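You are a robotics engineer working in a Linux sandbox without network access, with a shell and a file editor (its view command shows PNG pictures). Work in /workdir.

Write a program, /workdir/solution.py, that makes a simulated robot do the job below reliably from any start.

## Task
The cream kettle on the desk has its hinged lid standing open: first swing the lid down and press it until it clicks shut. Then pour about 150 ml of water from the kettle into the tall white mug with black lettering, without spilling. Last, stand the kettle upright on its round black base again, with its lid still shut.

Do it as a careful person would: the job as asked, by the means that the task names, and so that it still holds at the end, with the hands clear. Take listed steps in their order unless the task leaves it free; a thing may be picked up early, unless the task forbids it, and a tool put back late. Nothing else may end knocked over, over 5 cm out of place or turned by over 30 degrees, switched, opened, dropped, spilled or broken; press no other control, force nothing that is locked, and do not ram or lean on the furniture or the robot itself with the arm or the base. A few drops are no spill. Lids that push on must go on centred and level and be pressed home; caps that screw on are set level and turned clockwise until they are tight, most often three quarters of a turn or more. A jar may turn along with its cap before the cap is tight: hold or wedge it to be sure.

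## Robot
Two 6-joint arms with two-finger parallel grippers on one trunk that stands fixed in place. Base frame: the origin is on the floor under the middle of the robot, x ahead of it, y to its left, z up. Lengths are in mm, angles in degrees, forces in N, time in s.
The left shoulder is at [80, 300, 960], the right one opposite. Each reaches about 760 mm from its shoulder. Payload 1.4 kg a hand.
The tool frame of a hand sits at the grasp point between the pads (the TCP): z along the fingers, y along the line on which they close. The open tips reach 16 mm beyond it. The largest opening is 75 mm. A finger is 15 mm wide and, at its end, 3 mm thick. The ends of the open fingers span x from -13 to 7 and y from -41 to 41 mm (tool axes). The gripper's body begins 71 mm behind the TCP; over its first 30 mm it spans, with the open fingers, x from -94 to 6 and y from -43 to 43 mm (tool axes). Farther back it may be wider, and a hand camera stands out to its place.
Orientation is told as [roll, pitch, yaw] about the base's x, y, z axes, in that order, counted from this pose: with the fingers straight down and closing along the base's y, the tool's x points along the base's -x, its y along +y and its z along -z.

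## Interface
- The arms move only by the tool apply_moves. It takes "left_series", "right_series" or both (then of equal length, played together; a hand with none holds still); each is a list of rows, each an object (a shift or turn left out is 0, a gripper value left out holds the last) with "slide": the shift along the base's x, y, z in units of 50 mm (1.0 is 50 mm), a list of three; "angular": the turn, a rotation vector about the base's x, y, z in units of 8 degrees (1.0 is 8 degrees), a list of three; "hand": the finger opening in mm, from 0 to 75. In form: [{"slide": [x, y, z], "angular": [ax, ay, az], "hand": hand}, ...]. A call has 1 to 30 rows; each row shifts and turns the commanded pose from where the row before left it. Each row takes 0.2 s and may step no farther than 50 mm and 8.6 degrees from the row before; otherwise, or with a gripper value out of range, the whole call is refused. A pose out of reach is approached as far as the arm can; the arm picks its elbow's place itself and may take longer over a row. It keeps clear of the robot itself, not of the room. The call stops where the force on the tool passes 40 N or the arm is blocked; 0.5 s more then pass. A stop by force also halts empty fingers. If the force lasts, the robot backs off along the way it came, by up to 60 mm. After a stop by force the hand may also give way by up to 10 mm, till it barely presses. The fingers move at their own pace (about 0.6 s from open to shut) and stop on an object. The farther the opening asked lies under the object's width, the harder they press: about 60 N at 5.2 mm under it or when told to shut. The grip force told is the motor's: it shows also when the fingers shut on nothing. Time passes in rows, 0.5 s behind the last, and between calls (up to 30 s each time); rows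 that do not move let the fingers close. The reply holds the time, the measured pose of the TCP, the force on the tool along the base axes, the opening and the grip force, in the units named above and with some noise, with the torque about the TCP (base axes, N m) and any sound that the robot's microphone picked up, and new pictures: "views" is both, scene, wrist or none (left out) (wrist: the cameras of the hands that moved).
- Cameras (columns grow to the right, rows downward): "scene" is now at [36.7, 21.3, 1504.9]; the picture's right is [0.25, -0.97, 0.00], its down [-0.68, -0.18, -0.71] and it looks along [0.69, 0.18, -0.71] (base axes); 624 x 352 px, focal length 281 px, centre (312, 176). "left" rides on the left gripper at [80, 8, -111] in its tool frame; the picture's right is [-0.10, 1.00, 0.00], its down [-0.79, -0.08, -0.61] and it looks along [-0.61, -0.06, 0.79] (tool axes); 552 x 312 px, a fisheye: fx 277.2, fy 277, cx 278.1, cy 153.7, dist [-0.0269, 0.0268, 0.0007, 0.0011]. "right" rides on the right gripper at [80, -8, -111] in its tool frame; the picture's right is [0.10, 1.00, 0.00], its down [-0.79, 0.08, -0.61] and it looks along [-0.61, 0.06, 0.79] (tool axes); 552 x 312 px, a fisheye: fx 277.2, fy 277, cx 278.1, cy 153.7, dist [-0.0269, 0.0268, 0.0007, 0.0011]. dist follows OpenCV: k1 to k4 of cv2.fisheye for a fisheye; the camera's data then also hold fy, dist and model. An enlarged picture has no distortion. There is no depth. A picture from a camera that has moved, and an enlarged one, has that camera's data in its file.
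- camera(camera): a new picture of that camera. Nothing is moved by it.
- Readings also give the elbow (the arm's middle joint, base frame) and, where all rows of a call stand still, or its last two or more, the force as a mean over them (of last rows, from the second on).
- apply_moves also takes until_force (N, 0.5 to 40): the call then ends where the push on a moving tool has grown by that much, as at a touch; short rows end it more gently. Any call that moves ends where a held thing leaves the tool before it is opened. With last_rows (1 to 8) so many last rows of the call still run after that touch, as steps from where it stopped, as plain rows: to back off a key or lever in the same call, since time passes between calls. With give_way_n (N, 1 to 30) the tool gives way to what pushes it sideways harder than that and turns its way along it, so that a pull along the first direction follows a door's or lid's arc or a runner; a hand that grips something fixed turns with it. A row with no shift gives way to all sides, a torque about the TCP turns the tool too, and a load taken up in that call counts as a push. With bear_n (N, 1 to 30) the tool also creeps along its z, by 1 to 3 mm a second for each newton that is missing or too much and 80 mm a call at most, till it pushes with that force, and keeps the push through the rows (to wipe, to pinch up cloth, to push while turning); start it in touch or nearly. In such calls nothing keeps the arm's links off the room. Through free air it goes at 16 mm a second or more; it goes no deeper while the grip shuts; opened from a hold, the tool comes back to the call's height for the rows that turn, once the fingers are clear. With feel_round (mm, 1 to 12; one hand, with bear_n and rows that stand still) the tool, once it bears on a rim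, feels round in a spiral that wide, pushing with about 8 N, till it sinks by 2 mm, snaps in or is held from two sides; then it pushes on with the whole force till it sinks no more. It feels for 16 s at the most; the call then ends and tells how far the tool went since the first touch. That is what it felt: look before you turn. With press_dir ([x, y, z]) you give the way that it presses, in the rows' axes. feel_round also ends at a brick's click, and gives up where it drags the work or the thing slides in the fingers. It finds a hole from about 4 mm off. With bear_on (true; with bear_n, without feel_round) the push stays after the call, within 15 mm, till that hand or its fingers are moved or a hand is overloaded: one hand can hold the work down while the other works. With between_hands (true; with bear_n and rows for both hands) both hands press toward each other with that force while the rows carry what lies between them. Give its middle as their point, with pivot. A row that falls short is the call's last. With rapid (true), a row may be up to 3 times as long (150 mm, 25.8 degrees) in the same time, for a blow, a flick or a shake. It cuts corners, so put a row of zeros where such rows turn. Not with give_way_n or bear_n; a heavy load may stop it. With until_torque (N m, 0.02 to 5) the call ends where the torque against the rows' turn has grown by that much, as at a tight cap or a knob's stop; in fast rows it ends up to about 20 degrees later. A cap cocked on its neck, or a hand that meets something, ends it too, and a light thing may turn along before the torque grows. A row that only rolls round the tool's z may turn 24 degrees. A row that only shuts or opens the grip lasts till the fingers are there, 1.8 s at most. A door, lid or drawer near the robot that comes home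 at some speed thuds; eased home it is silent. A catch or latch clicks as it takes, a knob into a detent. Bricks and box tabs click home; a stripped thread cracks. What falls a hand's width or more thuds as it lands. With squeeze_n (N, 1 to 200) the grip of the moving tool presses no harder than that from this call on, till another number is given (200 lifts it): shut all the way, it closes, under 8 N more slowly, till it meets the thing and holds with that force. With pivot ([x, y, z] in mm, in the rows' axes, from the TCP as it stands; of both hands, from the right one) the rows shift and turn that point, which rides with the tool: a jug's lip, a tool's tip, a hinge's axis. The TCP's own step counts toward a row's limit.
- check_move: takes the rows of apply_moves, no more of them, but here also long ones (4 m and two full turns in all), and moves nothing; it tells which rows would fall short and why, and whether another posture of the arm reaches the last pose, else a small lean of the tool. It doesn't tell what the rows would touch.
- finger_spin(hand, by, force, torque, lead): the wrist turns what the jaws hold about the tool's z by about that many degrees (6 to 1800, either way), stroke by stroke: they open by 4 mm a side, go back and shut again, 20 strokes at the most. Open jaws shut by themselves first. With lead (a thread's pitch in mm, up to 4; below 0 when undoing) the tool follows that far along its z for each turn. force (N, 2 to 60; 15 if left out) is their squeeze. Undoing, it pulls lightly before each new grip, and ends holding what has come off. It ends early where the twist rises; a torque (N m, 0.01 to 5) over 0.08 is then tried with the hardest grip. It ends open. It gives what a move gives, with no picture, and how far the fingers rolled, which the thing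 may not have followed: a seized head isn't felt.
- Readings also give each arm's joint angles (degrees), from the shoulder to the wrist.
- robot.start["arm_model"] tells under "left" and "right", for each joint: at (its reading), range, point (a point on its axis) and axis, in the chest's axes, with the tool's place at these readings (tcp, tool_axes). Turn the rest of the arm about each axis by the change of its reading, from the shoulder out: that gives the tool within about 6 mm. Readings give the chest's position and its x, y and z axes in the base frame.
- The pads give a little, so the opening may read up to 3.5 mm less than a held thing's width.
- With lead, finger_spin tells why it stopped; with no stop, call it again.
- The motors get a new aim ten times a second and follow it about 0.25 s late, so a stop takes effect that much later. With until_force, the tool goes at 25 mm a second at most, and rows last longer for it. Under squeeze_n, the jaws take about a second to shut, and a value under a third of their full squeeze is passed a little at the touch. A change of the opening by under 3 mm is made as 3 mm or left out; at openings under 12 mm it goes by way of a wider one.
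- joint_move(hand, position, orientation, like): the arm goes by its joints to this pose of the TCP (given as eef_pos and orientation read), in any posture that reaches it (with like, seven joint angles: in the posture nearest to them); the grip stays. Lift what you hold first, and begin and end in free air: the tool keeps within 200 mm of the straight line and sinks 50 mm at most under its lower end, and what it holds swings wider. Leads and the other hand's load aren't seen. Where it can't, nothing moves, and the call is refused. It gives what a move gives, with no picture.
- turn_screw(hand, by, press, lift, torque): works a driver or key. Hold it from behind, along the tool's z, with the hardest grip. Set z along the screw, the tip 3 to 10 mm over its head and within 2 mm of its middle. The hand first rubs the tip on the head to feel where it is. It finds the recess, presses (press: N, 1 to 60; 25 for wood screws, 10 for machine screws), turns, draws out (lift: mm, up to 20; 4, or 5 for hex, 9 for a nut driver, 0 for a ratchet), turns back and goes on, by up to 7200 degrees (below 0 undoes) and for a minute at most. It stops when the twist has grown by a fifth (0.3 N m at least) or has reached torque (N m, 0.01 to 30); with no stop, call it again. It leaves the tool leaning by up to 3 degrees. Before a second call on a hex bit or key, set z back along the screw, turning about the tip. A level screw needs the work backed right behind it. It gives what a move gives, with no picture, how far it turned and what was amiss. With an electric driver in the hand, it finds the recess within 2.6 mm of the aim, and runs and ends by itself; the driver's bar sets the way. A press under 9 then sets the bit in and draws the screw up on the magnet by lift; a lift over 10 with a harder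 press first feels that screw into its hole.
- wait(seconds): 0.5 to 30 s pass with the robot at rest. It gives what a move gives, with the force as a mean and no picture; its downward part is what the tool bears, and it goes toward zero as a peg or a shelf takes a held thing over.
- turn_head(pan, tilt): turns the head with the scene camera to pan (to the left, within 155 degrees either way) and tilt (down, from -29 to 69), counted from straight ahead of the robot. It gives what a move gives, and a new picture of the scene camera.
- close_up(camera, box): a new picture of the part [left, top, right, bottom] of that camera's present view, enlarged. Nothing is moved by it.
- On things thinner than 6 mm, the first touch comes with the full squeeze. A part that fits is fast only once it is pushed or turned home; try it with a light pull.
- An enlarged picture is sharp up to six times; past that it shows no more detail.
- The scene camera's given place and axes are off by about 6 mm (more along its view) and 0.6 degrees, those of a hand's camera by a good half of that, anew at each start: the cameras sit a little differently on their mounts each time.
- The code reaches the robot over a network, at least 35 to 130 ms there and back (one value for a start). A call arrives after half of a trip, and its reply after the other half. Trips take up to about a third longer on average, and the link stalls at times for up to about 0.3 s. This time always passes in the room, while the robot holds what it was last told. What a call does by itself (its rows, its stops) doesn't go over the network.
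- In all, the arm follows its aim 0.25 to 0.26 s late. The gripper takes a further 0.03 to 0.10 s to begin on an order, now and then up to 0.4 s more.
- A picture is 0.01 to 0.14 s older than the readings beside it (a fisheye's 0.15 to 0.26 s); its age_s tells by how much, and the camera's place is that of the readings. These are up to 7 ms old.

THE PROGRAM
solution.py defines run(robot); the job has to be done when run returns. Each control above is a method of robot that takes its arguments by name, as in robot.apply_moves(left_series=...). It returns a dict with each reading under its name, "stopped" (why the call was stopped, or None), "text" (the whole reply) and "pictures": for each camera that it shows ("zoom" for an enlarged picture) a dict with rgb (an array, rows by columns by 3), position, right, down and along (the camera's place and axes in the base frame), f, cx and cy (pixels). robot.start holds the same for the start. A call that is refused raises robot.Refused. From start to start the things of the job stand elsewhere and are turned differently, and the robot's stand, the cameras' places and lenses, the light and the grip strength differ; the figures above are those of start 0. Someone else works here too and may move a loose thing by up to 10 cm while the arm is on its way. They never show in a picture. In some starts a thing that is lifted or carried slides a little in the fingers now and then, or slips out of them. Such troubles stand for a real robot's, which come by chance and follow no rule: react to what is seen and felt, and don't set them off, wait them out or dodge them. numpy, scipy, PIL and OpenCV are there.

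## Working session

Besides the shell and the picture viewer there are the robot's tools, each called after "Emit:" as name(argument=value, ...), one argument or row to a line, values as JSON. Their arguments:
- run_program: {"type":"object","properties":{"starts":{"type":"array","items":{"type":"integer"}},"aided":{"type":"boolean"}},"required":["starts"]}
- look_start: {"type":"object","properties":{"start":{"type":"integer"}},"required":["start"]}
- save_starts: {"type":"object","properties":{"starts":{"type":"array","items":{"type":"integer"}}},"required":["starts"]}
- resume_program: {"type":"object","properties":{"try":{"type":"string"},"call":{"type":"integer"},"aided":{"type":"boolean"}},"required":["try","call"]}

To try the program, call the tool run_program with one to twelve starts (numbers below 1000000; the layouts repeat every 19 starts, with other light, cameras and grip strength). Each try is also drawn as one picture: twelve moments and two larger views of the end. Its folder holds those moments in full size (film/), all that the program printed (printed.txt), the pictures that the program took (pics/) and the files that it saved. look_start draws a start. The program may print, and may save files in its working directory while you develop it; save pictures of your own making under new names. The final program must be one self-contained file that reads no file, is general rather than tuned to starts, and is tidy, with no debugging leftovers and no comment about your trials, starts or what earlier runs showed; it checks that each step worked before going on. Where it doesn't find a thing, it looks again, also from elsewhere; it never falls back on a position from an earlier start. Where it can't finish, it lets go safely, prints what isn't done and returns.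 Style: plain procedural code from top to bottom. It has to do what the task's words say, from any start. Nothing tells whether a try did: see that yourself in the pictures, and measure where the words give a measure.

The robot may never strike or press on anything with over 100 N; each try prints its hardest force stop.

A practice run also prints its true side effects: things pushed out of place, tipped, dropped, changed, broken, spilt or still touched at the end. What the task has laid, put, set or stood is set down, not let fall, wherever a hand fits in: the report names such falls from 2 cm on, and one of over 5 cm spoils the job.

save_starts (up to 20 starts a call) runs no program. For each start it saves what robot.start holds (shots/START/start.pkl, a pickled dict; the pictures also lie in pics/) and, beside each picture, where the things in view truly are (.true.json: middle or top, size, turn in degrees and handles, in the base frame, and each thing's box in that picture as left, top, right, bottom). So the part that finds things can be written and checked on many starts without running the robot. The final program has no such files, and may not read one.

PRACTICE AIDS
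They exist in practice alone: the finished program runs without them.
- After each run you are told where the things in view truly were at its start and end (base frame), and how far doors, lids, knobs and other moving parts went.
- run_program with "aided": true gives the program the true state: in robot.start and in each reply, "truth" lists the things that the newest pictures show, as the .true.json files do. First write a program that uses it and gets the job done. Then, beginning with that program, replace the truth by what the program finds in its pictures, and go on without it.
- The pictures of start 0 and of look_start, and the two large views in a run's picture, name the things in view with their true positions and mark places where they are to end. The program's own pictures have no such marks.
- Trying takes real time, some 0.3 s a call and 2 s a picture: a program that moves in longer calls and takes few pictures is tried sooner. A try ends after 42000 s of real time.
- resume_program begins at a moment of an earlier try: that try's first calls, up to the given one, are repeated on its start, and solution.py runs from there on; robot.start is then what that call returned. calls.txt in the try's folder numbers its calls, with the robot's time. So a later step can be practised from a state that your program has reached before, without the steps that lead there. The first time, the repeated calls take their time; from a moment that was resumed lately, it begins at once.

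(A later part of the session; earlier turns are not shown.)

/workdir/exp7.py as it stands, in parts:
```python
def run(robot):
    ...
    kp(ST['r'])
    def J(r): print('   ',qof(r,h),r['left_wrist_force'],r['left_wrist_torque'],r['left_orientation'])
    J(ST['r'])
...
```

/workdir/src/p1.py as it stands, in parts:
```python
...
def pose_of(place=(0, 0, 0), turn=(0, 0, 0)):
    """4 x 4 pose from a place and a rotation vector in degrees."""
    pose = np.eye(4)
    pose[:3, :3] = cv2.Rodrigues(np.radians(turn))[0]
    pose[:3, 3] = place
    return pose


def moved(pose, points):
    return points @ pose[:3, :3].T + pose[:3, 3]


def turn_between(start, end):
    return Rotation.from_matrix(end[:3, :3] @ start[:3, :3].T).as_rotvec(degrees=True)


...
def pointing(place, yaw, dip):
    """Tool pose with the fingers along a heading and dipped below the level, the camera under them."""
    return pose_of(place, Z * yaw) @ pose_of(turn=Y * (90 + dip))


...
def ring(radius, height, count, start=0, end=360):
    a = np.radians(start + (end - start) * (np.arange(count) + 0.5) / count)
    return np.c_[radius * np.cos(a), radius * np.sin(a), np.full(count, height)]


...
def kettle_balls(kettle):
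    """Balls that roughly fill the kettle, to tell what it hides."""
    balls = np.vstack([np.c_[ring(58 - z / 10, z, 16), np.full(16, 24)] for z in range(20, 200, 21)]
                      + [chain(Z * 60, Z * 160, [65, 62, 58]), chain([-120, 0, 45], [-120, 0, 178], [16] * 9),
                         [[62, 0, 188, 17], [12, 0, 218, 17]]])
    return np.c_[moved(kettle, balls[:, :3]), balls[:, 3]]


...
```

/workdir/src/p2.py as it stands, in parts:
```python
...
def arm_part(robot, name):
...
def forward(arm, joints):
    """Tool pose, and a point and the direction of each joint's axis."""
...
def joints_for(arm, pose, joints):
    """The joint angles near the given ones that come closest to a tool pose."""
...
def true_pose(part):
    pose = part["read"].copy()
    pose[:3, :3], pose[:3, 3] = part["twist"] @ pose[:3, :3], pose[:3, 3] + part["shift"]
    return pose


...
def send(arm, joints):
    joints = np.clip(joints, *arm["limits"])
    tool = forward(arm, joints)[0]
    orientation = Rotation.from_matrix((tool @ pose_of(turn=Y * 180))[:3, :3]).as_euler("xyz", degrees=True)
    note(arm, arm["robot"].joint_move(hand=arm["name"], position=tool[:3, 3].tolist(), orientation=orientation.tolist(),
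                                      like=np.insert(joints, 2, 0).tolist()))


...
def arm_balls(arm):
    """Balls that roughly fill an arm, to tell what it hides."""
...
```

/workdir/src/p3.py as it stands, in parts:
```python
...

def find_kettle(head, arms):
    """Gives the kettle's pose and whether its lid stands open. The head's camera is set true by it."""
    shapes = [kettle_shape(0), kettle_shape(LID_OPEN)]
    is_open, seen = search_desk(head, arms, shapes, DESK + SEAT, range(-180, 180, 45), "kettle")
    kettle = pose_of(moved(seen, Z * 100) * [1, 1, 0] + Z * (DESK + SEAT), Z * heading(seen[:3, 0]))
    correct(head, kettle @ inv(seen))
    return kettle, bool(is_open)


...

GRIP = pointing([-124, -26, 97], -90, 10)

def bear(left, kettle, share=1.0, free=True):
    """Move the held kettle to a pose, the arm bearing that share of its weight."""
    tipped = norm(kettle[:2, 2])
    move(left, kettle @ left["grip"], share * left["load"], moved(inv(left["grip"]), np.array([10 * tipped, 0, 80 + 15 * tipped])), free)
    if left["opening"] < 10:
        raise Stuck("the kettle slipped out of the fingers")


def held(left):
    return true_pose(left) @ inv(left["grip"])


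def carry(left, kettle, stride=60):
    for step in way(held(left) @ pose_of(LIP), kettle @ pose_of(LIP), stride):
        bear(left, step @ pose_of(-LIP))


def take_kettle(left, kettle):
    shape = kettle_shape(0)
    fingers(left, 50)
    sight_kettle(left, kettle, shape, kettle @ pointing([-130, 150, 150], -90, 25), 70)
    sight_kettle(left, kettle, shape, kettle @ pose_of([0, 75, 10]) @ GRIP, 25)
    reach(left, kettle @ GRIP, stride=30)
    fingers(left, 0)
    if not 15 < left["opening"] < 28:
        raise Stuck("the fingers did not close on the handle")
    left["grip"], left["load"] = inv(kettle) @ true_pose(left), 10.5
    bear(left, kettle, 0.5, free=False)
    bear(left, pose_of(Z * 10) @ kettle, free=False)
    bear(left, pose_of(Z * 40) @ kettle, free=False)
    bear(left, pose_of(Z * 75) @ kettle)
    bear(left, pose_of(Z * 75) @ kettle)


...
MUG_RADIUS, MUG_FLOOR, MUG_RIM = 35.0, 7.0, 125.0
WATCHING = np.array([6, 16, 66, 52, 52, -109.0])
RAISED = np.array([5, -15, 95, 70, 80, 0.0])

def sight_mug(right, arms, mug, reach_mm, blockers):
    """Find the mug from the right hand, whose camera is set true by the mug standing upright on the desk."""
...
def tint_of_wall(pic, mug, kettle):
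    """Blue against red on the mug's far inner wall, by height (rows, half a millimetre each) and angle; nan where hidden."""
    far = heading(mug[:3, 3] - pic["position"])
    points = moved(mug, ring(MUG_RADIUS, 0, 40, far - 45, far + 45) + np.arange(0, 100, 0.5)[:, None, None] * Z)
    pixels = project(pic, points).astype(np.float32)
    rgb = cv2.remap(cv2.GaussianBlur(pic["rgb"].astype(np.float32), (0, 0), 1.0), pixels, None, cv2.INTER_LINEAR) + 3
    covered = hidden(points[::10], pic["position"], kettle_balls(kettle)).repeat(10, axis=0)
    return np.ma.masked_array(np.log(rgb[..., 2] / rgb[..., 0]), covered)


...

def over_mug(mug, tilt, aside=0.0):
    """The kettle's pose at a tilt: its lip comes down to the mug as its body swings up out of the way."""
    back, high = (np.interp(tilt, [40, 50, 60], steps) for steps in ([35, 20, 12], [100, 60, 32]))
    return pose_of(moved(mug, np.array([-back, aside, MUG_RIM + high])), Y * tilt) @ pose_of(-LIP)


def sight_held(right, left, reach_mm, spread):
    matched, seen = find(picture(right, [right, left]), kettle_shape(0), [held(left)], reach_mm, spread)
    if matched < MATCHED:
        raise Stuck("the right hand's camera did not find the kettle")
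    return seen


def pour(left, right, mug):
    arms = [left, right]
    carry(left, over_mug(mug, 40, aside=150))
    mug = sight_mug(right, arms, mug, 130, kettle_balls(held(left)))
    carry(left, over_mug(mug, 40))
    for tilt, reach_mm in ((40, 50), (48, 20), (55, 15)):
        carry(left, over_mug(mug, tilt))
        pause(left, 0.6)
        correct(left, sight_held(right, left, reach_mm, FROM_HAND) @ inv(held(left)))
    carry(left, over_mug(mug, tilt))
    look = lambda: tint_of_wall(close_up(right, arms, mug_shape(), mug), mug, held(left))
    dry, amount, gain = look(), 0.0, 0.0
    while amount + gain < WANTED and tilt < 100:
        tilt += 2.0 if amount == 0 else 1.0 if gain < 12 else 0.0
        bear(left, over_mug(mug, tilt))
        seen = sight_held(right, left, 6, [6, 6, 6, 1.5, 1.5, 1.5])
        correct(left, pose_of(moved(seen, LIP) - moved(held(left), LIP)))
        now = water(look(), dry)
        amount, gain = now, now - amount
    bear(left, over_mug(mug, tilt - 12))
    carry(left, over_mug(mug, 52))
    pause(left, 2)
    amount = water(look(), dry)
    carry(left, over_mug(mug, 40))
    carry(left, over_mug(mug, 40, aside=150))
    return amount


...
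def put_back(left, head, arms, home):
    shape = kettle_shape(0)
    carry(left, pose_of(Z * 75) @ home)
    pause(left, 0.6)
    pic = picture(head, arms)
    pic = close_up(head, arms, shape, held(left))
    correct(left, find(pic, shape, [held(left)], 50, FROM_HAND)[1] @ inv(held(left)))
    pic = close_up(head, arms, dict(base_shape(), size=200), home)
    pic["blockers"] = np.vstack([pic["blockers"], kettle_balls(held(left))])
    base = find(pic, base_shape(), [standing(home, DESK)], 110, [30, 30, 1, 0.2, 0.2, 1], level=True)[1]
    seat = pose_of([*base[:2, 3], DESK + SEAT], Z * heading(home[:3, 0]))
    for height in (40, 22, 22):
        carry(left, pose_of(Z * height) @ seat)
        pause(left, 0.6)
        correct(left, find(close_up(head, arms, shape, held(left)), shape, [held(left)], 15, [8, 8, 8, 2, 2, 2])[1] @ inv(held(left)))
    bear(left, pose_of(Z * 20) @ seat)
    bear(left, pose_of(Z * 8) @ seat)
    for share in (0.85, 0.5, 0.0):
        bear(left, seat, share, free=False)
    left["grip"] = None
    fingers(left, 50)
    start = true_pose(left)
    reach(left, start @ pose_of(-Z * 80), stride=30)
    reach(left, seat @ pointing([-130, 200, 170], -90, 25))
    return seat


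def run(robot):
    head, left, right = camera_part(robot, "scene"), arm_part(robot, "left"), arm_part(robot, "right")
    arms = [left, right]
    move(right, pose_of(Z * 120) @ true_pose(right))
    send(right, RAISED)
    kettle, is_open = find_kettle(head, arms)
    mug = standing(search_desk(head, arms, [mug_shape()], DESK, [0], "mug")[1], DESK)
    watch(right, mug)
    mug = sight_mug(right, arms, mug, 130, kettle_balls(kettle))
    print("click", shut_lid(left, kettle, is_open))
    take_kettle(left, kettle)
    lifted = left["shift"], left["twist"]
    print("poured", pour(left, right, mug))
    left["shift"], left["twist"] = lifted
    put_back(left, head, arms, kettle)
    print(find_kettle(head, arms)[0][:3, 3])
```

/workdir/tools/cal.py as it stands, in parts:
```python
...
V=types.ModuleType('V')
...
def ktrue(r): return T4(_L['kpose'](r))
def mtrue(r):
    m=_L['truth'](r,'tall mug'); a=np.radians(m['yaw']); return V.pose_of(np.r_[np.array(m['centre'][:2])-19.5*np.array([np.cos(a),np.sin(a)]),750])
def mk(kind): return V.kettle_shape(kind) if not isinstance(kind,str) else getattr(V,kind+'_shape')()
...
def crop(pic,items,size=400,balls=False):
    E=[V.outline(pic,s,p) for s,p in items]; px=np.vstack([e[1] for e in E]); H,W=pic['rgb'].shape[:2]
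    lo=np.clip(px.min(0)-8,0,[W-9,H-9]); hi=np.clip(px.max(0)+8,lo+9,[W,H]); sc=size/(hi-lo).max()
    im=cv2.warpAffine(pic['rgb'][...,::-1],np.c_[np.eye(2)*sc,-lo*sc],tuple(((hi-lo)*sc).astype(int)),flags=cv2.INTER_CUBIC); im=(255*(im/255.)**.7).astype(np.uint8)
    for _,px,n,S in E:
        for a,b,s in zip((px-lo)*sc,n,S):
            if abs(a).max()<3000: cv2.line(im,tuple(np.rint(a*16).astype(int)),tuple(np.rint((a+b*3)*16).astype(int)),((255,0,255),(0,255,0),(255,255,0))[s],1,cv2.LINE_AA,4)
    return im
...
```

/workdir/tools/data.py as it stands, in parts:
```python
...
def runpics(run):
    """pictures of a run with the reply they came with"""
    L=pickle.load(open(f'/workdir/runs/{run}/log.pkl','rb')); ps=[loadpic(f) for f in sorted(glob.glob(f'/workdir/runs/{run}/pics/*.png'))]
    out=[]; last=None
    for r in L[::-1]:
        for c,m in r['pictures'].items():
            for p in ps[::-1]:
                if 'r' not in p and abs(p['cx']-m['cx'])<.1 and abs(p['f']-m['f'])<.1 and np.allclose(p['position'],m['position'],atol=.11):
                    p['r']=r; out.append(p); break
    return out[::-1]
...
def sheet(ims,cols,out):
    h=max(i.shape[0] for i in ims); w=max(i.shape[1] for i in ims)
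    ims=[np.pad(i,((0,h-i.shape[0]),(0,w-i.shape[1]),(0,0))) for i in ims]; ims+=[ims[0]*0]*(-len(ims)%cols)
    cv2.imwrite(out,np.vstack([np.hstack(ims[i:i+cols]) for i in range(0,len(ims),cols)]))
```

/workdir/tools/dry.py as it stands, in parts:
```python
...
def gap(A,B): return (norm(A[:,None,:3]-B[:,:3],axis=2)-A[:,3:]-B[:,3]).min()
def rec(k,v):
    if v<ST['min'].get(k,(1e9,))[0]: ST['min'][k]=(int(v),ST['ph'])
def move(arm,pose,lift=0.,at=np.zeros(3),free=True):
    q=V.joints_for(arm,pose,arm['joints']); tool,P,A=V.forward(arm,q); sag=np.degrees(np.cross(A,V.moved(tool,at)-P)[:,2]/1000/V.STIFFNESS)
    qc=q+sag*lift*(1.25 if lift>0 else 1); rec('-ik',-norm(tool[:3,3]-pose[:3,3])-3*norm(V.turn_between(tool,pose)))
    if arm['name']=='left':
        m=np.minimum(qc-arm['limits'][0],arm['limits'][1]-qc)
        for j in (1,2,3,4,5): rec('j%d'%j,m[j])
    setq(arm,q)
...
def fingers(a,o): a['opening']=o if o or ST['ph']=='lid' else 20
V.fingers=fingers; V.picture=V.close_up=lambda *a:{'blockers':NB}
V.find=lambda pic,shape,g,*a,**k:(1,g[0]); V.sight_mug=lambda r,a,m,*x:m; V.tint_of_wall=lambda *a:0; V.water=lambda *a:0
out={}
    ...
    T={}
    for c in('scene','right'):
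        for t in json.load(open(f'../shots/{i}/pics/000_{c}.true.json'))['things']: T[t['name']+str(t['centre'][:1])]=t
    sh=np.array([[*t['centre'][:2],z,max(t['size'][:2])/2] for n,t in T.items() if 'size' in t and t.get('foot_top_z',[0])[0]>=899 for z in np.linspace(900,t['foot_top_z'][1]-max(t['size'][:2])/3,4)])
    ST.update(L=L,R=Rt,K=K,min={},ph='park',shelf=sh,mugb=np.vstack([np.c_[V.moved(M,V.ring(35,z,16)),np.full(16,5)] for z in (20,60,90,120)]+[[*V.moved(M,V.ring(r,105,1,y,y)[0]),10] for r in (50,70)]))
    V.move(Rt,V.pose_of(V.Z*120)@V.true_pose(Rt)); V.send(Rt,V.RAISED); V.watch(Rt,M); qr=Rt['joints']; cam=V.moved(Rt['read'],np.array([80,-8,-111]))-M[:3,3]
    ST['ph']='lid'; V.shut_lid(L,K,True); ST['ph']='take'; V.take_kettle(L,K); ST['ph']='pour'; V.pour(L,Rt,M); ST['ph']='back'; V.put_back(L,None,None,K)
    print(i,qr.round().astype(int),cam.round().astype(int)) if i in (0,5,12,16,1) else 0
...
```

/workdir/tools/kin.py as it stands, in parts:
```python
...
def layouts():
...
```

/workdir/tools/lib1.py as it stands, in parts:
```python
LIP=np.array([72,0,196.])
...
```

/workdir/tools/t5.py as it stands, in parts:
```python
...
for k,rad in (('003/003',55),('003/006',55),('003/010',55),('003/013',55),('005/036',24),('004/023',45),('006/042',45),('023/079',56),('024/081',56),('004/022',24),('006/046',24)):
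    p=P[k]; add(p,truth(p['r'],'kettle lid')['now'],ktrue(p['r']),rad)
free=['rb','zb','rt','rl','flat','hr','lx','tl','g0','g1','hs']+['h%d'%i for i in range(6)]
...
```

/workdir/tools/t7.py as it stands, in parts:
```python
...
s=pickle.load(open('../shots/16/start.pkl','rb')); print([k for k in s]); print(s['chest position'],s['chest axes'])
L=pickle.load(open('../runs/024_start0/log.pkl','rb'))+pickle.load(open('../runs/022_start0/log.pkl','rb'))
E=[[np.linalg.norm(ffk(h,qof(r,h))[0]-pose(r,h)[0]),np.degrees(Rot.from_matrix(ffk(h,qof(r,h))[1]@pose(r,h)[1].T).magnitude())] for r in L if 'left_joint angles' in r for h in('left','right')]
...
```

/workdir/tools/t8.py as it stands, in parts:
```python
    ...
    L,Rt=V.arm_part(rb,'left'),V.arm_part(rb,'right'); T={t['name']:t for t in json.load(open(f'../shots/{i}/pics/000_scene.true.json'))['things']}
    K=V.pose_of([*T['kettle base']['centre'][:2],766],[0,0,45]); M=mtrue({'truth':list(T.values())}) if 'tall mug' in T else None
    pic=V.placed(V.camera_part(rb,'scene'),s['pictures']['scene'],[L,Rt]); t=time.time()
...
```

View /workdir/v/o.png

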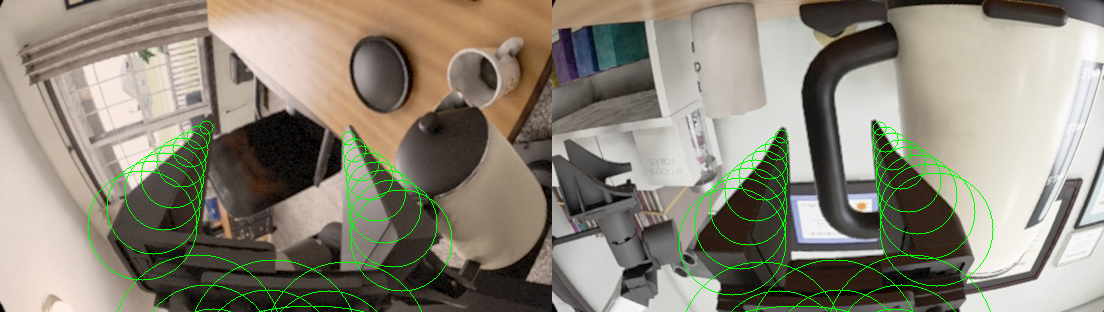

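```bash
cd /workdir/src && python3 - <<'E'
s=open('p3.py').read()
s=s.replace('return pose_of(moved(mug, np.array([-back, aside, MUG_RIM + high])), Y * tilt) @ pose_of(-LIP)','return mug @ pose_of([-back, aside, MUG_RIM + high], Y * tilt) @ pose_of(-LIP)')
open('p3.py','w').write(s)
E
cd ../tools && cat > t9.py <<'E'
from cal import *
from kin import layouts
class R: pass
s=pickle.load(open(f'../shots/0/start.pkl','rb')); rb=R(); rb.start=s
L,Rt=V.arm_part(rb,'left'),V.arm_part(rb,'right')
for i in (5,17,16,0,10,12,1):
    K,M,y=layouts()[i]; o=[]
    for yaw in (-15,-10,-5,0,8,16):
        m=[]
        for tilt in (42,65,88):
            P=V.over_mug(V.pose_of([*M,750],V.Z*yaw),tilt)@V.GRIP; q=V.joints_for(L,P,np.array([25,30,90,-30,30,60.])); m.append([q[2],q[4],q[5],np.linalg.norm(V.forward(L,q)[0][:3,3]-P[:3,3])])
        m=np.array(m); o.append(f'{yaw}: el{m[:,0].min():.0f} j6 {m[:,1].min():.0f} j7 {abs(m[:,2]).max():.0f} e{m[:,3].max():.0f}')
    print(i,M.round(),' | '.join(o))
for i in (0,12,10,1):
    K,M,y=layouts()[i]; M=V.pose_of([*M,750])
    P=V.forward(Rt,V.WATCHING)[0]; P[:3,3]+=V.moved(M,np.array([35,-158,457]))-V.moved(P,np.array([80,-8,-111])); Rt['joints']=V.joints_for(Rt,P,V.WATCHING); Rt['read']=P
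    B=V.arm_balls(Rt); print(i,'lowest balls',B[np.argsort(B[:,2]-B[:,3])[:3]].round().tolist(),'rightmost',B[np.argsort(B[:,1]-B[:,3])[:2]].round().tolist())
    for tilt in (40,50,60,88):
        Kp=V.over_mug(M,tilt); L['read']=Kp@V.GRIP; L['joints']=V.joints_for(L,L['read'],np.array([25,30,90,-30,30,60.])); L['opening']=20
        o=[]
        for A in (V.kettle_balls(Kp),V.arm_balls(L)):
            G=np.linalg.norm(A[:,None,:3]-B[:,:3],axis=2)-A[:,3:]-B[:,3]; a,b=np.unravel_index(G.argmin(),G.shape); o.append((int(G.min()),int(a),int(b)))
        if i==0: print('  ',tilt,o)
E
python3 t9.py
```

```text
5 [473. -57.] -15: el94 j6 4 j7 82 e0 | -10: el98 j6 10 j7 86 e0 | -5: el101 j6 16 j7 87 e0 | 0: el103 j6 22 j7 87 e0 | 8: el106 j6 32 j7 87 e0 | 16: el109 j6 42 j7 88 e0
17 [500. -59.] -15: el85 j6 2 j7 79 e0 | -10: el90 j6 8 j7 86 e0 | -5: el93 j6 14 j7 87 e0 | 0: el96 j6 20 j7 87 e0 | 8: el99 j6 30 j7 87 e0 | 16: el102 j6 40 j7 88 e0
16 [471. -94.] -15: el89 j6 8 j7 85 e0 | -10: el92 j6 14 j7 87 e0 | -5: el95 j6 20 j7 87 e0 | 0: el98 j6 26 j7 87 e0 | 8: el101 j6 36 j7 88 e0 | 16: el102 j6 46 j7 88 e0
0 [ 540. -147.] -15: el50 j6 8 j7 86 e0 | -10: el56 j6 14 j7 87 e0 | -5: el61 j6 20 j7 87 e0 | 0: el65 j6 26 j7 87 e0 | 8: el69 j6 36 j7 88 e0 | 16: el72 j6 46 j7 88 e0
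10 [ 522. -179.] -15: el48 j6 12 j7 86 e0 | -10: el54 j6 18 j7 87 e0 | -5: el58 j6 24 j7 87 e0 | 0: el62 j6 30 j7 87 e0 | 8: el66 j6 40 j7 88 e0 | 16: el69 j6 50 j7 88 e0
12 [ 599. -147.] -15: el6 j6 6 j7 93 e19 | -10: el10 j6 11 j7 89 e11 | -5: el19 j6 17 j7 88 e3 | 0: el27 j6 23 j7 87 e0 | 8: el40 j6 32 j7 87 e0 | 16: el47 j6 42 j7 88 e0
1 [ 583. -180.] -15: el10 j6 10 j7 92 e21 | -10: el10 j6 15 j7 89 e14 | -5: el10 j6 21 j7 88 e8 | 0: el14 j6 27 j7 88 e1 | 8: el33 j6 36 j7 88 e0 | 16: el40 j6 46 j7 88 e0
0 lowest balls [[80.0, -298.0, 960.0, 55.0], [98.0, -296.0, 1010.0, 55.0], [115.0, -295.0, 1059.0, 55.0]] rightmost [[80.0, -298.0, 960.0, 55.0], [98.0, -296.0, 1010.0, 55.0]]
   40 [(96, 157, 13), (125, 18, 18)]
   50 [(107, 137, 15), (111, 16, 18)]
   60 [(101, 155, 18), (96, 16, 18)]
   88 [(40, 155, 11), (49, 5, 18)]
12 lowest balls [[80.0, -298.0, 960.0, 55.0], [116.0, -295.0, 999.0, 55.0], [152.0, -292.0, 1037.0, 55.0]] rightmost [[80.0, -298.0, 960.0, 55.0], [116.0, -295.0, 999.0, 55.0]]
10 lowest balls [[80.0, -300.0, 960.0, 55.0], [94.0, -299.0, 1011.0, 55.0], [108.0, -299.0, 1062.0, 55.0]] rightmost [[549.0, -346.0, 1205.0, 35.0], [514.0, -324.0, 1218.0, 35.0]]
1 lowest balls [[80.0, -300.0, 960.0, 55.0], [110.0, -299.0, 1003.0, 55.0], [140.0, -299.0, 1047.0, 55.0]] rightmost [[610.0, -346.0, 1205.0, 35.0], [575.0, -325.0, 1218.0, 35.0]]
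```

```bash
cd /workdir/src && python3 - <<'E'
s=open('p3.py').read()
s=s.replace('fingers(left, 50)','fingers(left, 44)').replace('GRIP = pointing([-124, -26, 97], -90, 10)','GRIP = pointing([-126, -26, 97], -90, 10)')
s=s.replace('''np.interp(tilt, [40, 50, 60], steps) for steps in ([35, 20, 12], [100, 60, 32]))''','''np.interp(tilt, [43, 52, 60], steps) for steps in ([35, 20, 12], [110, 62, 32]))''')
s=s.replace('over_mug(mug, 40, aside=150)','over_mug(mug, 43, aside=190)').replace('over_mug(mug, 40)','over_mug(mug, 43)').replace('((40, 50), (48, 20), (55, 15))','((43, 50), (50, 20), (57, 15))')
s=s.replace('''def sight_held(''','''def facing(left, mug):
    """The mug's pose, turned to the way of pouring: with the kettle as far to the left as the arm is at ease with."""
    for yaw in range(-5, 35, 5):
        mug = pose_of(mug[:3, 3], Z * yaw)
        first, last = (joints_for(left, over_mug(mug, tilt) @ GRIP, POURING) for tilt in (43, 86))
        if first[4] > 20 and last[2] > 25:
            break
    return mug


def sight_held(''')
s=s.replace('''    carry(left, over_mug(mug, 43, aside=190))
    mug = sight_mug(right, arms, mug, 130, kettle_balls(held(left)))
''','''    carry(left, over_mug(facing(left, mug), 43, aside=190))
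    mug = facing(left, sight_mug(right, arms, mug, 130, kettle_balls(held(left))))
''')
s=s.replace('RAISED = np','POURING = np.array([25, 30, 90, -30, 30, 60.0])\nRAISED = np')
s=s.replace('moved(mug, ring(MUG_RADIUS, 0, 40, far - 45, far + 45) + np.arange(0, 100, 0.5)[:, None, None] * Z)','mug[:3, 3] + ring(MUG_RADIUS, 0, 40, far - 45, far + 45) + np.arange(0, 100, 0.5)[:, None, None] * Z')
open('p3.py','w').write(s)
E
cd .. && cat > build.sh <<'E'
#!/bin/bash
cd /workdir; cat src/p1.py src/p2.py src/p3.py > solution.py; [ "$1" = final ] || cat src/dev.py >> solution.py; [ -n "$2" ] && cat $2 >> solution.py; python3 -c "import ast;ast.parse(open('solution.py').read())"
E
chmod +x build.sh; ./build.sh; cd tools; sed -i 's/V.water=lambda \*a:0/V.water=lambda *a:(160 if V.heading(V.held(ST["L"])[[2,0],2])>85 else 0)/; s/max(t\[.size.\]\[:2\])\/2\]/min(60,max(t["size"][:2])\/2)]/' dry.py; python3 dry.py | tail -17
```

```text
right-kettle [(199, 'park', 16), (255, 'park', 7), (255, 'park', 8), (257, 'park', 3)]
arms [(55, 'pour', 1), (55, 'pour', 12), (56, 'pour', 0), (56, 'pour', 2)]
right-mug [(26, 'park', 16), (140, 'park', 10), (150, 'park', 8), (151, 'park', 3)]
desk [(20, 'take', 0), (20, 'take', 1), (20, 'take', 2), (20, 'take', 3)]
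trunk [(163, 'pour', 16), (173, 'pour', 8), (174, 'pour', 5), (179, 'pour', 18)]
right-shelf [(0, 'park', 18), (6, 'park', 16), (12, 'park', 3), (12, 'park', 5)]
j1 [(53, 'lid', 11), (54, 'pour', 13), (56, 'lid', 1), (56, 'lid', 2)]
j2 [(17, 'pour', 13), (19, 'back', 16), (24, 'back', 0), (24, 'back', 3)]
j3 [(2, 'pour', 6), (3, 'pour', 5), (4, 'pour', 17), (6, 'lid', 18)]
j4 [(-4, 'pour', 8), (-4, 'pour', 18), (-3, 'pour', 7), (-3, 'pour', 14)]
j5 [(21, 'pour', 5), (21, 'pour', 17), (28, 'pour', 3), (28, 'pour', 4)]
left-kettle [(4, 'take', 0), (4, 'take', 1), (4, 'take', 2), (4, 'take', 3)]
left-mug [(9, 'take', 5), (10, 'take', 17), (27, 'take', 6), (41, 'take', 8)]
kettle-mug [(11, 'pour', 4), (11, 'pour', 8), (11, 'pour', 13), (11, 'pour', 16)]
kettle-desk [(60, 'pour', 0), (60, 'pour', 1), (60, 'pour', 2), (60, 'pour', 3)]
kettle-right [(45, 'pour', 0), (45, 'pour', 2), (45, 'pour', 3), (45, 'pour', 4)]
kettle-shelf [(11, 'pour', 12), (25, 'pour', 10), (27, 'pour', 13), (44, 'pour', 3)]
```

```bash
cd /workdir/src && python3 - <<'E'
s=open('p3.py').read()
s=s.replace('''def over_mug(mug, tilt, aside=0.0):''','''def over_mug(mug, tilt):''').replace('[-back, aside, MUG_RIM + high]','[-back, 0, MUG_RIM + high]')
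s=s.replace('''def facing(''','''def beside_mug(mug):
    return pose_of(mug[:3, 3] + Y * 190, Z * 22) @ over_mug(np.eye(4), 40)


def facing(''').replace('over_mug(facing(left, mug), 43, aside=190)','beside_mug(mug)').replace('over_mug(mug, 43, aside=190)','beside_mug(mug)')
open('p3.py','w').write(s)
E
cd ../tools && python3 - <<'E'
s=open('dry.py').read()
a=s.index("    T={}\n"); b=s.index("    ST.update")
s=s[:a]+'''    T={}
    for c in('scene','right'):
        for t in json.load(open(f'../shots/0/pics/000_{c}.true.json'))['things']: T[t['name']+str(t['centre'][:1])]=t
    sh=np.vstack([V.moved(V.pose_of(t['centre']+d,V.Z*t['yaw']),np.array(np.meshgrid(*[np.linspace(-x/2,x/2,int(x/30)+2) for x in t['size']])).reshape(3,-1).T) for n,t in T.items() if 'size' in t and t.get('foot_top_z',[0])[0]>=899]); sh=np.c_[sh,0*sh[:,0]]
'''+s[b:]
s=s.replace("ST['ph']='lid';","ST['ph']='obs'; ST['min']['obs-shelf']=(int(gap(V.arm_balls(Rt),sh)),'obs'); ST['ph']='lid';").replace("V.send(Rt,V.RAISED);","ST['ph']='p2'; V.send(Rt,V.RAISED); ST['ph']='p3';")
open('dry.py','w').write(s)
E
python3 dry.py | tail -19
```

```text
-ik [(-100, 'park', 16), (0, 'back', 0), (0, 'back', 1), (0, 'back', 2)]
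right-kettle [(199, 'park', 16), (255, 'park', 7), (255, 'park', 8), (257, 'park', 3)]
arms [(55, 'pour', 1), (55, 'pour', 12), (56, 'pour', 0), (56, 'pour', 2)]
right-mug [(26, 'park', 16), (140, 'park', 10), (150, 'park', 8), (151, 'park', 3)]
desk [(20, 'take', 0), (20, 'take', 1), (20, 'take', 2), (20, 'take', 3)]
trunk [(147, 'pour', 16), (159, 'pour', 8), (162, 'pour', 9), (164, 'pour', 4)]
right-shelf [(-26, 'p3', 18), (-20, 'p3', 12), (-19, 'p3', 13), (-17, 'p3', 10)]
obs-shelf [(40, 'obs', 12), (45, 'obs', 13), (61, 'obs', 10), (68, 'obs', 18)]
j1 [(53, 'lid', 11), (54, 'pour', 13), (56, 'lid', 1), (56, 'lid', 2)]
j2 [(17, 'pour', 13), (19, 'back', 16), (24, 'back', 0), (24, 'back', 3)]
j3 [(6, 'lid', 18), (6, 'take', 16), (10, 'lid', 0), (10, 'lid', 3)]
j4 [(11, 'pour', 17), (12, 'pour', 6), (13, 'pour', 5), (14, 'pour', 13)]
j5 [(28, 'pour', 3), (28, 'pour', 4), (28, 'pour', 9), (28, 'pour', 10)]
left-kettle [(4, 'take', 0), (4, 'take', 1), (4, 'take', 2), (4, 'take', 3)]
left-mug [(9, 'take', 5), (10, 'take', 17), (27, 'take', 6), (41, 'take', 8)]
kettle-mug [(-5, 'back', 5), (3, 'pour', 17), (9, 'pour', 9), (11, 'pour', 4)]
kettle-desk [(60, 'pour', 0), (60, 'pour', 1), (60, 'pour', 2), (60, 'pour', 3)]
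kettle-right [(45, 'pour', 0), (45, 'pour', 2), (45, 'pour', 3), (45, 'pour', 4)]
kettle-shelf [(15, 'pour', 12), (28, 'pour', 10), (29, 'pour', 13), (46, 'pour', 3)]
```

```bash
cd /workdir/src && python3 - <<'E'
s=open('p3.py').read()
s=s.replace('Y * 190, Z * 22','Y * 235, Z * 28').replace('''    bear(left, pose_of(Z * 75) @ kettle)
    bear(left, pose_of(Z * 75) @ kettle)''','''    bear(left, pose_of(Z * 75) @ kettle)
    bear(left, pose_of(Z * 95) @ kettle)''').replace('carry(left, pose_of(Z * 75) @ home)','carry(left, pose_of(Z * 95) @ home)')
s=s.replace('RAISED = np.array([5, -15, 95, 70, 80, 0.0])','RAISED = np.array([22, -12, 85, 58, 60, -90.0])')
open('p3.py','w').write(s)
E
cd ../tools; python3 dry.py | grep -E "shelf|mug|j4|arms|kettle"
```

```text
right-kettle [(199, 'park', 16), (255, 'park', 7), (255, 'park', 8), (257, 'park', 3)]
arms [(55, 'pour', 1), (55, 'pour', 12), (56, 'pour', 0), (56, 'pour', 2)]
right-mug [(26, 'park', 16), (140, 'park', 10), (150, 'park', 8), (151, 'park', 3)]
right-shelf [(-1, 'park', 18), (3, 'park', 16), (40, 'p3', 12), (41, 'park', 5)]
obs-shelf [(40, 'obs', 12), (45, 'obs', 13), (61, 'obs', 10), (68, 'obs', 18)]
j4 [(11, 'pour', 17), (12, 'pour', 6), (13, 'pour', 5), (14, 'pour', 13)]
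left-kettle [(4, 'take', 0), (4, 'take', 1), (4, 'take', 2), (4, 'take', 3)]
left-mug [(9, 'take', 5), (10, 'take', 17), (27, 'take', 6), (41, 'take', 8)]
kettle-mug [(10, 'pour', 5), (11, 'pour', 4), (11, 'pour', 8), (11, 'pour', 13)]
kettle-desk [(60, 'pour', 0), (60, 'pour', 1), (60, 'pour', 2), (60, 'pour', 3)]
kettle-right [(45, 'pour', 0), (45, 'pour', 2), (45, 'pour', 3), (45, 'pour', 4)]
kettle-shelf [(15, 'pour', 12), (28, 'pour', 10), (29, 'pour', 13), (46, 'pour', 3)]
```

```bash
cd /workdir/src && python3 - <<'E'
s=open('p3.py').read()
s=s.replace('''    move(right, pose_of(Z * 120) @ true_pose(right))
''','''    send(right, np.where([0, 1, 1, 1, 0, 0], RAISED, right["joints"]))
''')
open('p3.py','w').write(s)
s=open('../tools/dry.py').read()
s=s.replace("V.move(Rt,V.pose_of(V.Z*120)@V.true_pose(Rt));","rec('start-shelf',gap(V.arm_balls(Rt),sh)); V.send(Rt,np.where([0,1,1,1,0,0],V.RAISED,Rt['joints']));")
open('../tools/dry.py','w').write(s)
E
cd ../tools; python3 dry.py | grep -E "shelf|right-"
cat > an.py <<'E'
"""an.py RUN [what...]: compact report of a development run"""
import sys; from cal import *
from numpy.linalg import inv,norm
def load(run):
    d=glob.glob(f'/workdir/runs/{run}*')[0]; return d,pickle.load(open(d+'/log.pkl','rb')),pickle.load(open(d+'/ev.pkl','rb'))
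def KT(e):
    try: return ktrue({'truth':list(e['truth'].values())})
    except Exception: return None
def MT(e):
    try: return mtrue({'truth':list(e['truth'].values())})
    except Exception: return None
def phases(EV):
    P=[(e['n0'],e['n'],e['f']) for e in EV if e['f'] in('shut_lid','take_kettle','pour','put_back','find_kettle')]
    return lambda n:([p[2][:4] for p in P if p[0]<n<=p[1]]+['-'])[0]
def picof(d,LOG,meta):
    for f in sorted(glob.glob(d+'/pics/*.png')):
        if int(f.split('/')[-1][:3])>=0:
            j=json.load(open(f[:-4]+'.json')); m=list(LOG[meta['n']-1]['pictures'].values())[0]
            if int(f.split('/')[-1][:3])==meta['n'] and abs(j['f']-m['f'])<.1: return dict(meta,rgb=cv2.imread(f)[...,::-1].copy())
if __name__=='__main__':
    d,LOG,EV=load(sys.argv[1]); what=sys.argv[2]; lo,hi=(map(int,sys.argv[3:5]) if len(sys.argv)>3 else (0,9999)); ph=phases(EV); ims=[]
    for e in EV:
        if not lo<=e['n']<=hi: continue
        K=KT(e); h=f"{e['n']} {ph(e['n'])} {e['t']}"
        if e['f']=='find' and ('f' in what or 'i' in what):
            sc,p=e['out']; T=K if e['kind']=='kettle' else MT(e) if e['kind']=='mug' else V.pose_of([*e['truth']['kettle base']['centre'][:2],750]) if e['truth'] else None
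            mid=V.Z*(110 if e['kind']=='kettle' else 0); g=e['guesses'][0]
            if 'f' in what: print(h,e['kind'],e['lid'],f"f={e['pic']['f']:.0f} sc={sc:.2f} cpu={e['cpu']:.2f} vs guess",V.moved(p,mid)-V.moved(g,mid),V.turn_between(g,p),*(('vs truth',V.moved(p,mid)-V.moved(T,mid),V.turn_between(T,p)) if T is not None else ()))
            if 'i' in what and e['reach']!=150 and not (e['kind']=='mug' and e['reach']>100):
                im=crop(picof(d,LOG,e['pic']),[(mk(e['lid'] if e['kind']=='kettle' else e['kind']),p)],250); cv2.putText(im,f"{e['n']} {sc:.2f}",(2,12),0,.45,(0,0,255)); ims.append(im)
        if e['f']=='move' and 'm' in what:
            o=[h,e['arm'][0],f"L{e['lift']:.1f} o{e['opening']:.0f}",'miss',e['got'][:3,3]-e['want'][:3,3],f"{norm(V.turn_between(e['got'],e['want'])):.1f}"]
            if e['grip'] is not None and K is not None:
                w=e['want']@inv(e['grip']); o+=['lip',V.moved(K,V.LIP)-V.moved(w,V.LIP),'foot',(K-w)[:3,3],V.turn_between(w,K),f"tilt {np.degrees(np.arccos(K[2,2])):.1f}"]
            elif 'kettle lid' in e['truth']: o+=['lid',e['truth']['kettle lid']['now'],'F',LOG[e['n']-1]['left_wrist_force'],'click' if e['clicked'] else '']
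            print(*o)
        if e['f']=='water' and 'w' in what:
            print(h,f"water {e['out']:.0f}",*((f"tilt {np.degrees(np.arccos(K[2,2])):.1f} lip-mug",V.moved(K,V.LIP)-MT(e)[:3,3]) if K is not None else ()))
    if ims: sheet(ims,6,'/workdir/v/o.png')
E
cd ..; ./build.sh
```

```text
start-shelf [(-3, 'park', 18), (2, 'park', 16), (41, 'park', 2), (41, 'park', 3)]
right-kettle [(203, 'park', 16), (251, 'park', 7), (251, 'park', 8), (252, 'park', 17)]
right-mug [(30, 'park', 16), (142, 'park', 8), (144, 'park', 10), (145, 'park', 18)]
right-shelf [(-12, 'park', 18), (-11, 'park', 16), (34, 'park', 6), (35, 'park', 5)]
obs-shelf [(40, 'obs', 12), (45, 'obs', 13), (61, 'obs', 10), (68, 'obs', 18)]
kettle-shelf [(15, 'pour', 12), (28, 'pour', 10), (29, 'pour', 13), (46, 'pour', 3)]
```

Emit:
run_program(
  starts=[0],
  aided=true,
)

```text
start 0: the program ran to its end; ended at 124 s after 175 calls; force stops 0; side effects: none; picture: runs/025_start0/film.png
truly, at the start (base frame, mm): kettle lid middle [578.0, 82.0, 1022.0], turned to 81.7 degrees (shut 0.0, open 82.0); kettle middle [593.0, 98.0, 864.0], turned -135.0 degrees; tall mug middle [548.0, -165.0, 813.0], turned -65.0 degrees; word block middle [453.0, -318.0, 957.0], turned -135.0 degrees; kettle switch middle [508.0, 149.0, 788.0], turned to 0.0 degrees (shut 0.0, open 14.0); sequin jar middle [516.0, -368.0, 983.0], turned -135.0 degrees; sealed sequin tube middle [516.0, -368.0, 976.0], turned -135.0 degrees; kettle base middle [615.0, 120.0, 761.0], turned -135.0 degrees; sequin jar lid middle [516.0, -368.0, 1062.0], turned -135.0 degrees; sequin jar middle [544.0, -453.0, 983.0], turned -135.0 degrees; sealed sequin tube middle [544.0, -453.0, 976.0], turned -135.0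 degrees; desk top right drawer middle [566.0, 125.0, 636.0], slid to 0.0 (shut 0.0, open 330.0); sequin jar lid middle [544.0, -453.0, 1062.0], turned -135.0 degrees; paper holder middle [477.0, -534.0, 1025.0], turned -135.0 degrees; banded paper bundle middle [506.0, -503.0, 1063.0], turned -135.0 degrees; banded paper bundle middle [486.0, -523.0, 1063.0], turned -135.0 degrees
truly, at the end (base frame, mm): kettle lid middle [615.0, 119.0, 965.0], turned to -0.0 degrees (shut 0.0, open 82.0); kettle middle [594.0, 99.0, 864.0], turned -135.0 degrees; tall mug middle [548.0, -165.0, 813.0], turned -65.0 degrees; kettle switch middle [509.0, 151.0, 788.0], turned to 0.0 degrees (shut 0.0, open 14.0); sequin jar lid middle [516.0, -368.0, 1062.0], turned -135.0 degrees; sealed sequin tube middle [516.0, -368.0, 976.0], turned -135.0 degrees; sequin jar middle [516.0, -368.0, 983.0], turned -135.0 degrees; word block middle [453.0, -318.0, 957.0], turned -135.0 degrees; sequin jar lid middle [544.0, -453.0, 1062.0], turned -135.0 degrees; kettle base middle [615.0, 120.0, 761.0], turned -135.0 degrees; sealed sequin tube middle [544.0, -453.0, 976.0], turned -135.0 degrees; sequin jar middle [544.0, -453.0, 983.0], turned -135.0 degrees; banded paper bundle middle [506.0, -503.0, 1063.0], turned -135.0 degrees; banded paper bundle middle [486.0, -523.0, 1063.0], turned -135.0 degrees; banded paper bundle middle [467.0, -543.0, 1063.0], turned -135.0 degrees; banded paper bundle middle [447.0, -563.0, 1063.0], turned -135.0 degrees
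truly, parts that move: kettle lid turns from 0 (shut) to 82 (open) degrees: 81.7 at the start, -0 to 81.7 on the way, -0 at the end; kettle switch turns from 0 (shut) to 14 (open) degrees: 0 at the start, 0 to 0 on the way, 0 at the end; desk top right drawer slides from 0 (shut) to 330 (open) mm: 0 at the start, 0 to 0 on the way, 0 at the end
click True
poured 138.54423602330988
[619.2 120.9 766. ]
```

```bash
cd /workdir/tools && python3 an.py 025 fi | cut -c1-170 | awk 'NR<22 || NR%3==0 || /put_/' && python3 an.py 025 w
```

```text
4 find 3.8 kettle 0 f=281 sc=0.62 cpu=1.33 vs guess [165.2 369.7   6.5] [  -0.5    0.7 -135.9] vs truth [ 0.1 -0.4  6.6] [ 0.4  0.5 -0.9]
4 find 3.8 kettle 82.0 f=281 sc=0.67 cpu=1.18 vs guess [171.4 373.1  -4.1] [   0.1   -0.  -133.3] vs truth [ 6.3  3.1 -4. ] [ 0.  -0.1  1.6]
5 find 3.8 kettle 0 f=1017 sc=0.60 cpu=0.14 vs guess [-6.5 -4.8  4.5] [ 0.4  0.4 20.2] vs truth [-0.2 -1.7  4.6] [ 0.3  0.4 -0.6]
5 find 3.8 kettle 82.0 f=1017 sc=0.71 cpu=0.13 vs guess [-2.3 -3.2 -1.7] [ 0.   0.5 21.1] vs truth [ 4.  -0.2 -1.6] [-0.   0.5  0.2]
7 - 7.9 mug None f=281 sc=0.59 cpu=0.14 vs guess [ 94.6 104.7   6.1] [0.2 0.2 0. ] vs truth [4.9 2.  6.1] [0.2 0.2 0. ]
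8 - 7.9 mug None f=1885 sc=0.64 cpu=0.04 vs guess [-5.  -0.9  9.8] [-0.2 -0.3  0.1] vs truth [-0.2  1.1  9.8] [-0.2 -0.3  0.1]
11 - 11.5 mug None f=277 sc=0.66 cpu=0.08 vs guess [-31.6  -2.7  -9. ] [0.2 5.9 0. ] vs truth [-31.8  -1.6  -9. ] [0.2 5.9 0.1]
12 - 11.5 mug None f=638 sc=0.66 cpu=0.07 vs guess [-1.3  0.  -2. ] [ 0.   0.2 -0.1] vs truth [-33.1  -1.6 -11. ] [0.2 6.1 0. ]
18 shut 17.5 kettle 82.0 f=277 sc=0.62 cpu=0.08 vs guess [ 0.9 -1.7 25.2] [-0.4 -3.   2.4] vs truth [ 4.9 -1.9 25.3] [-0.4 -3.   2.7]
82 pour 69.5 water 0 tilt 58.9 lip-mug [-15.7   2.1 168.6]
85 pour 70.7 water 0 tilt 61.1 lip-mug [-11.3  -2.9 165.1]
88 pour 71.8 water 0 tilt 63.5 lip-mug [-12.3  -0.7 161.6]
91 pour 72.9 water 0 tilt 65.2 lip-mug [-10.8   0.5 164. ]
94 pour 74.0 water 0 tilt 67.1 lip-mug [-11.7  -2.7 163.2]
97 pour 75.1 water 0 tilt 69.1 lip-mug [-11.   -1.  163.7]
100 pour 76.1 water 0 tilt 70.7 lip-mug [-11.   -1.2 163.5]
103 pour 77.2 water 0 tilt 72.8 lip-mug [-10.7  -0.9 164. ]
106 pour 78.2 water 0 tilt 74.5 lip-mug [ -9.6  -1.7 164. ]
109 pour 79.3 water 0 tilt 77.6 lip-mug [-14.1  -0.6 161.7]
112 pour 80.3 water 0 tilt 78.8 lip-mug [-11.4  -1.8 161. ]
115 pour 81.4 water 0 tilt 81.1 lip-mug [-13.4  -2.2 164.3]
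118 pour 82.4 water 58 tilt 82.3 lip-mug [-12.   -3.  162.8]
121 pour 83.4 water 63 tilt 83.0 lip-mug [-14.4  -1.5 162.5]
124 pour 84.5 water 83 tilt 83.0 lip-mug [-11.2  -3.1 166.6]
127 pour 85.5 water 108 tilt 83.7 lip-mug [-13.1  -1.9 163.4]
130 pour 86.5 water 114 tilt 83.9 lip-mug [-13.7  -1.2 160.5]
133 pour 87.6 water 135 tilt 85.8 lip-mug [-17.1   0.8 155.1]
138 pour 93.1 water 139 tilt 53.0 lip-mug [-26.1   2.5 180.9]Traceback (most recent call last):
  File "/workdir/tools/an.py", line 30, in <module>
    im=crop(picof(d,LOG,e['pic']),[(mk(e['lid'] if e['kind']=='kettle' else e['kind']),p)],250); cv2.putText(im,f"{e['n']} {sc:.2f}",(2,12),0,.45,(0,0,255)); ims.append(im)
  File "/workdir/tools/cal.py", line 36, in crop
    E=[V.outline(pic,s,p) for s,p in items]; px=np.vstack([e[1] for e in E]); H,W=pic['rgb'].shape[:2]
       ~~~~~~~~~^^^^^^^^^
  File "/workdir/src/p1.py", line 142, in outline
    eye = moved(inv(pose), pic["position"])
                           ~~~^^^^^^^^^^^^
TypeError: 'NoneType' object is not subscriptable
```

```bash
cd /workdir/tools && ls ../runs/025_start0/pics | grep png | tr '\n' ' ' | cut -c1-400; echo; python3 - <<'E'
s=open('an.py').read()
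a=s.index('def picof'); b=s.index("if __name__")
s=s[:a]+'''_PC={}
def picof(d,LOG,meta):
    if d not in _PC:
        fs=[f for f in sorted(glob.glob(d+'/pics/*.png')) if not f.split('/')[-1].startswith('000')]; ns=[i+1 for i,r in enumerate(LOG) for _ in r['pictures']]
        _PC[d]=dict(zip(ns[::-1],fs[::-1]))
    return dict(meta,rgb=cv2.imread(_PC[d][meta['n']])[...,::-1].copy())
'''+s[b:]
open('an.py','w').write(s)
E
python3 an.py 025 fi 18 200 | cut -c1-160 | awk 'NR<9 || NR%4==0 || /put_|find/' | sed 's/kettle //; s/vs guess/g/; s/vs truth/T/'
```

```text
000_left.png 000_right.png 000_scene.png 003_scene.png 004_scene.png 005_zoom.png 006_scene.png 007_scene.png 008_zoom.png 011_right.png 012_zoom.png 019_left.png 050_left.png 056_left.png 072_right.png 073_zoom.png 081_right.png 084_right.png 088_right.png 090_zoom.png 092_right.png 093_zoom.png 095_right.png 096_zoom.png 099_right.png 100_zoom.png 102_right.png 103_zoom.png 105_right.png 106_zoo

18 shut 17.5 82.0 f=277 sc=0.62 cpu=0.08 g [ 0.9 -1.7 25.2] [-0.4 -3.   2.4] T [ 4.9 -1.9 25.3] [-0.4 -3.   2.7]
44 take 41.1 0 f=277 sc=0.59 cpu=0.06 g [-4.5  2.2  0.3] [-1.1 -0.9 -1. ] T [-0.5  2.   0.4] [-1.1 -0.9 -0.8]
49 take 45.3 0 f=277 sc=0.66 cpu=0.05 g [-11.7   3.5   1. ] [0.4 1.4 4.1] T [-7.8  3.3  1.1] [0.4 1.3 4.3]
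63 pour 57.4 mug None f=277 sc=0.66 cpu=0.08 g [1.2 0.4 0.4] [-0.3  0.1  0. ] T [12.9 -2.6  0.4] [-0.3  0.1  0. ]
64 pour 57.4 mug None f=638 sc=0.65 cpu=0.07 g [-0.8 -0.4 -0.7] [ 0.3 -0.1  0. ] T [12.2 -3.  -0.3] [-0.   0.   0.1]
71 pour 63.2 0 f=277 sc=0.62 cpu=0.07 g [-3.4 -2.9 -6.7] [-1.  -0.5 -1.3] T [13.8 -0.5 -5.2] [ 0.3  0.  -0.8]
74 pour 65.4 0 f=277 sc=0.62 cpu=0.06 g [-1.  -2.8  2.9] [ 3.6 -0.6  4. ] T [14.1 -1.1 -3.5] [ 4.5 -0.6  2.9]
77 pour 67.6 0 f=277 sc=0.67 cpu=0.05 g [-0.  -0.7  2.4] [-5.3  0.1 -3.1] T [12.9 -0.3 -4.6] [-0.  -0.4 -0.5]
90 pour 72.9 0 f=277 sc=0.63 cpu=0.06 g [ 0.6 -1.4  0.8] [-0.6 -0.1  0.8] T [12.6 -0.5 -5.4] [-0.  -0.6 -0.4]
102 pour 77.2 0 f=277 sc=0.62 cpu=0.06 g [ 0.1 -2.3  0.2] [-0.8 -0.1  1.5] T [12.  -0.7 -5.7] [ 0.2 -0.1 -0.6]
114 pour 81.4 0 f=277 sc=0.63 cpu=0.04 g [ 0.6 -2.6 -1.3] [-0.7 -1.   1.9] T [13.9 -0.3 -5.7] [ 0.9 -1.4 -0.6]
126 pour 85.5 0 f=277 sc=0.62 cpu=0.05 g [-1.3 -2.5 -1.4] [-0.6 -1.   2.3] T [13.  -0.9 -2.8] [ 0.9 -1.1 -0.8]
150 put_ 102.2 0 f=936 sc=0.58 cpu=0.05 g [ -5.5  -8.6 -10.9] [ 3.6  1.8 -1.8] T [ 4.7  0.1 -0.3] [-0.1 -1.4  1.5]
151 put_ 102.2 base None f=824 sc=0.00 cpu=0.03 g [0. 0. 0.] [0. 0. 0.] T [ 4.1 -0.1  0. ] [ 0.   0.  45.3]
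154 put_ 104.8 0 f=981 sc=0.59 cpu=0.06 g [-2.1 -3.9  2.9] [ 0.  -0.  -0.2] T [ 2.9 -0.4  1.6] [-0.5 -1.1  1.5]
157 put_ 106.9 0 f=996 sc=0.60 cpu=0.05 g [0.5 0.6 0.4] [ 0.   0.1 -0.1] T [ 2.5 -0.7  2.4] [-0.4 -1.2  1.2]
160 put_ 109.0 0 f=995 sc=0.60 cpu=0.05 g [0.1 1.8 0.2] [-0.1  0.1  0.2] T [ 1.9 -0.8  2.8] [-0.3 -1.2  1.4]
174 find 121.5 0 f=281 sc=0.70 cpu=1.02 g [172.9 374.1  -2.4] [  -0.2    0.2 -134.1] T [ 6.3  3.  -2.6] [0.  0.3 1.2]
174 find 121.5 82.0 f=281 sc=0.54 cpu=1.02 g [172.8 374.6  -3.4] [   0.2   -0.3 -133.5] T [ 6.2  3.5 -3.6] [-0.2 -0.1  1.8]
175 find 121.5 0 f=1019 sc=0.71 cpu=0.10 g [-3.4 -3.2  1.9] [-0.1 -0.5 21.7] T [ 2.6 -0.1  1.7] [-0.1 -0.4  0.4]
175 find 121.5 82.0 f=1019 sc=0.52 cpu=0.10 g [ 1.  -1.9 -4. ] [-0.1  0.  22.2] T [ 7.   1.2 -4.2] [-0.1  0.1  0.9]
```

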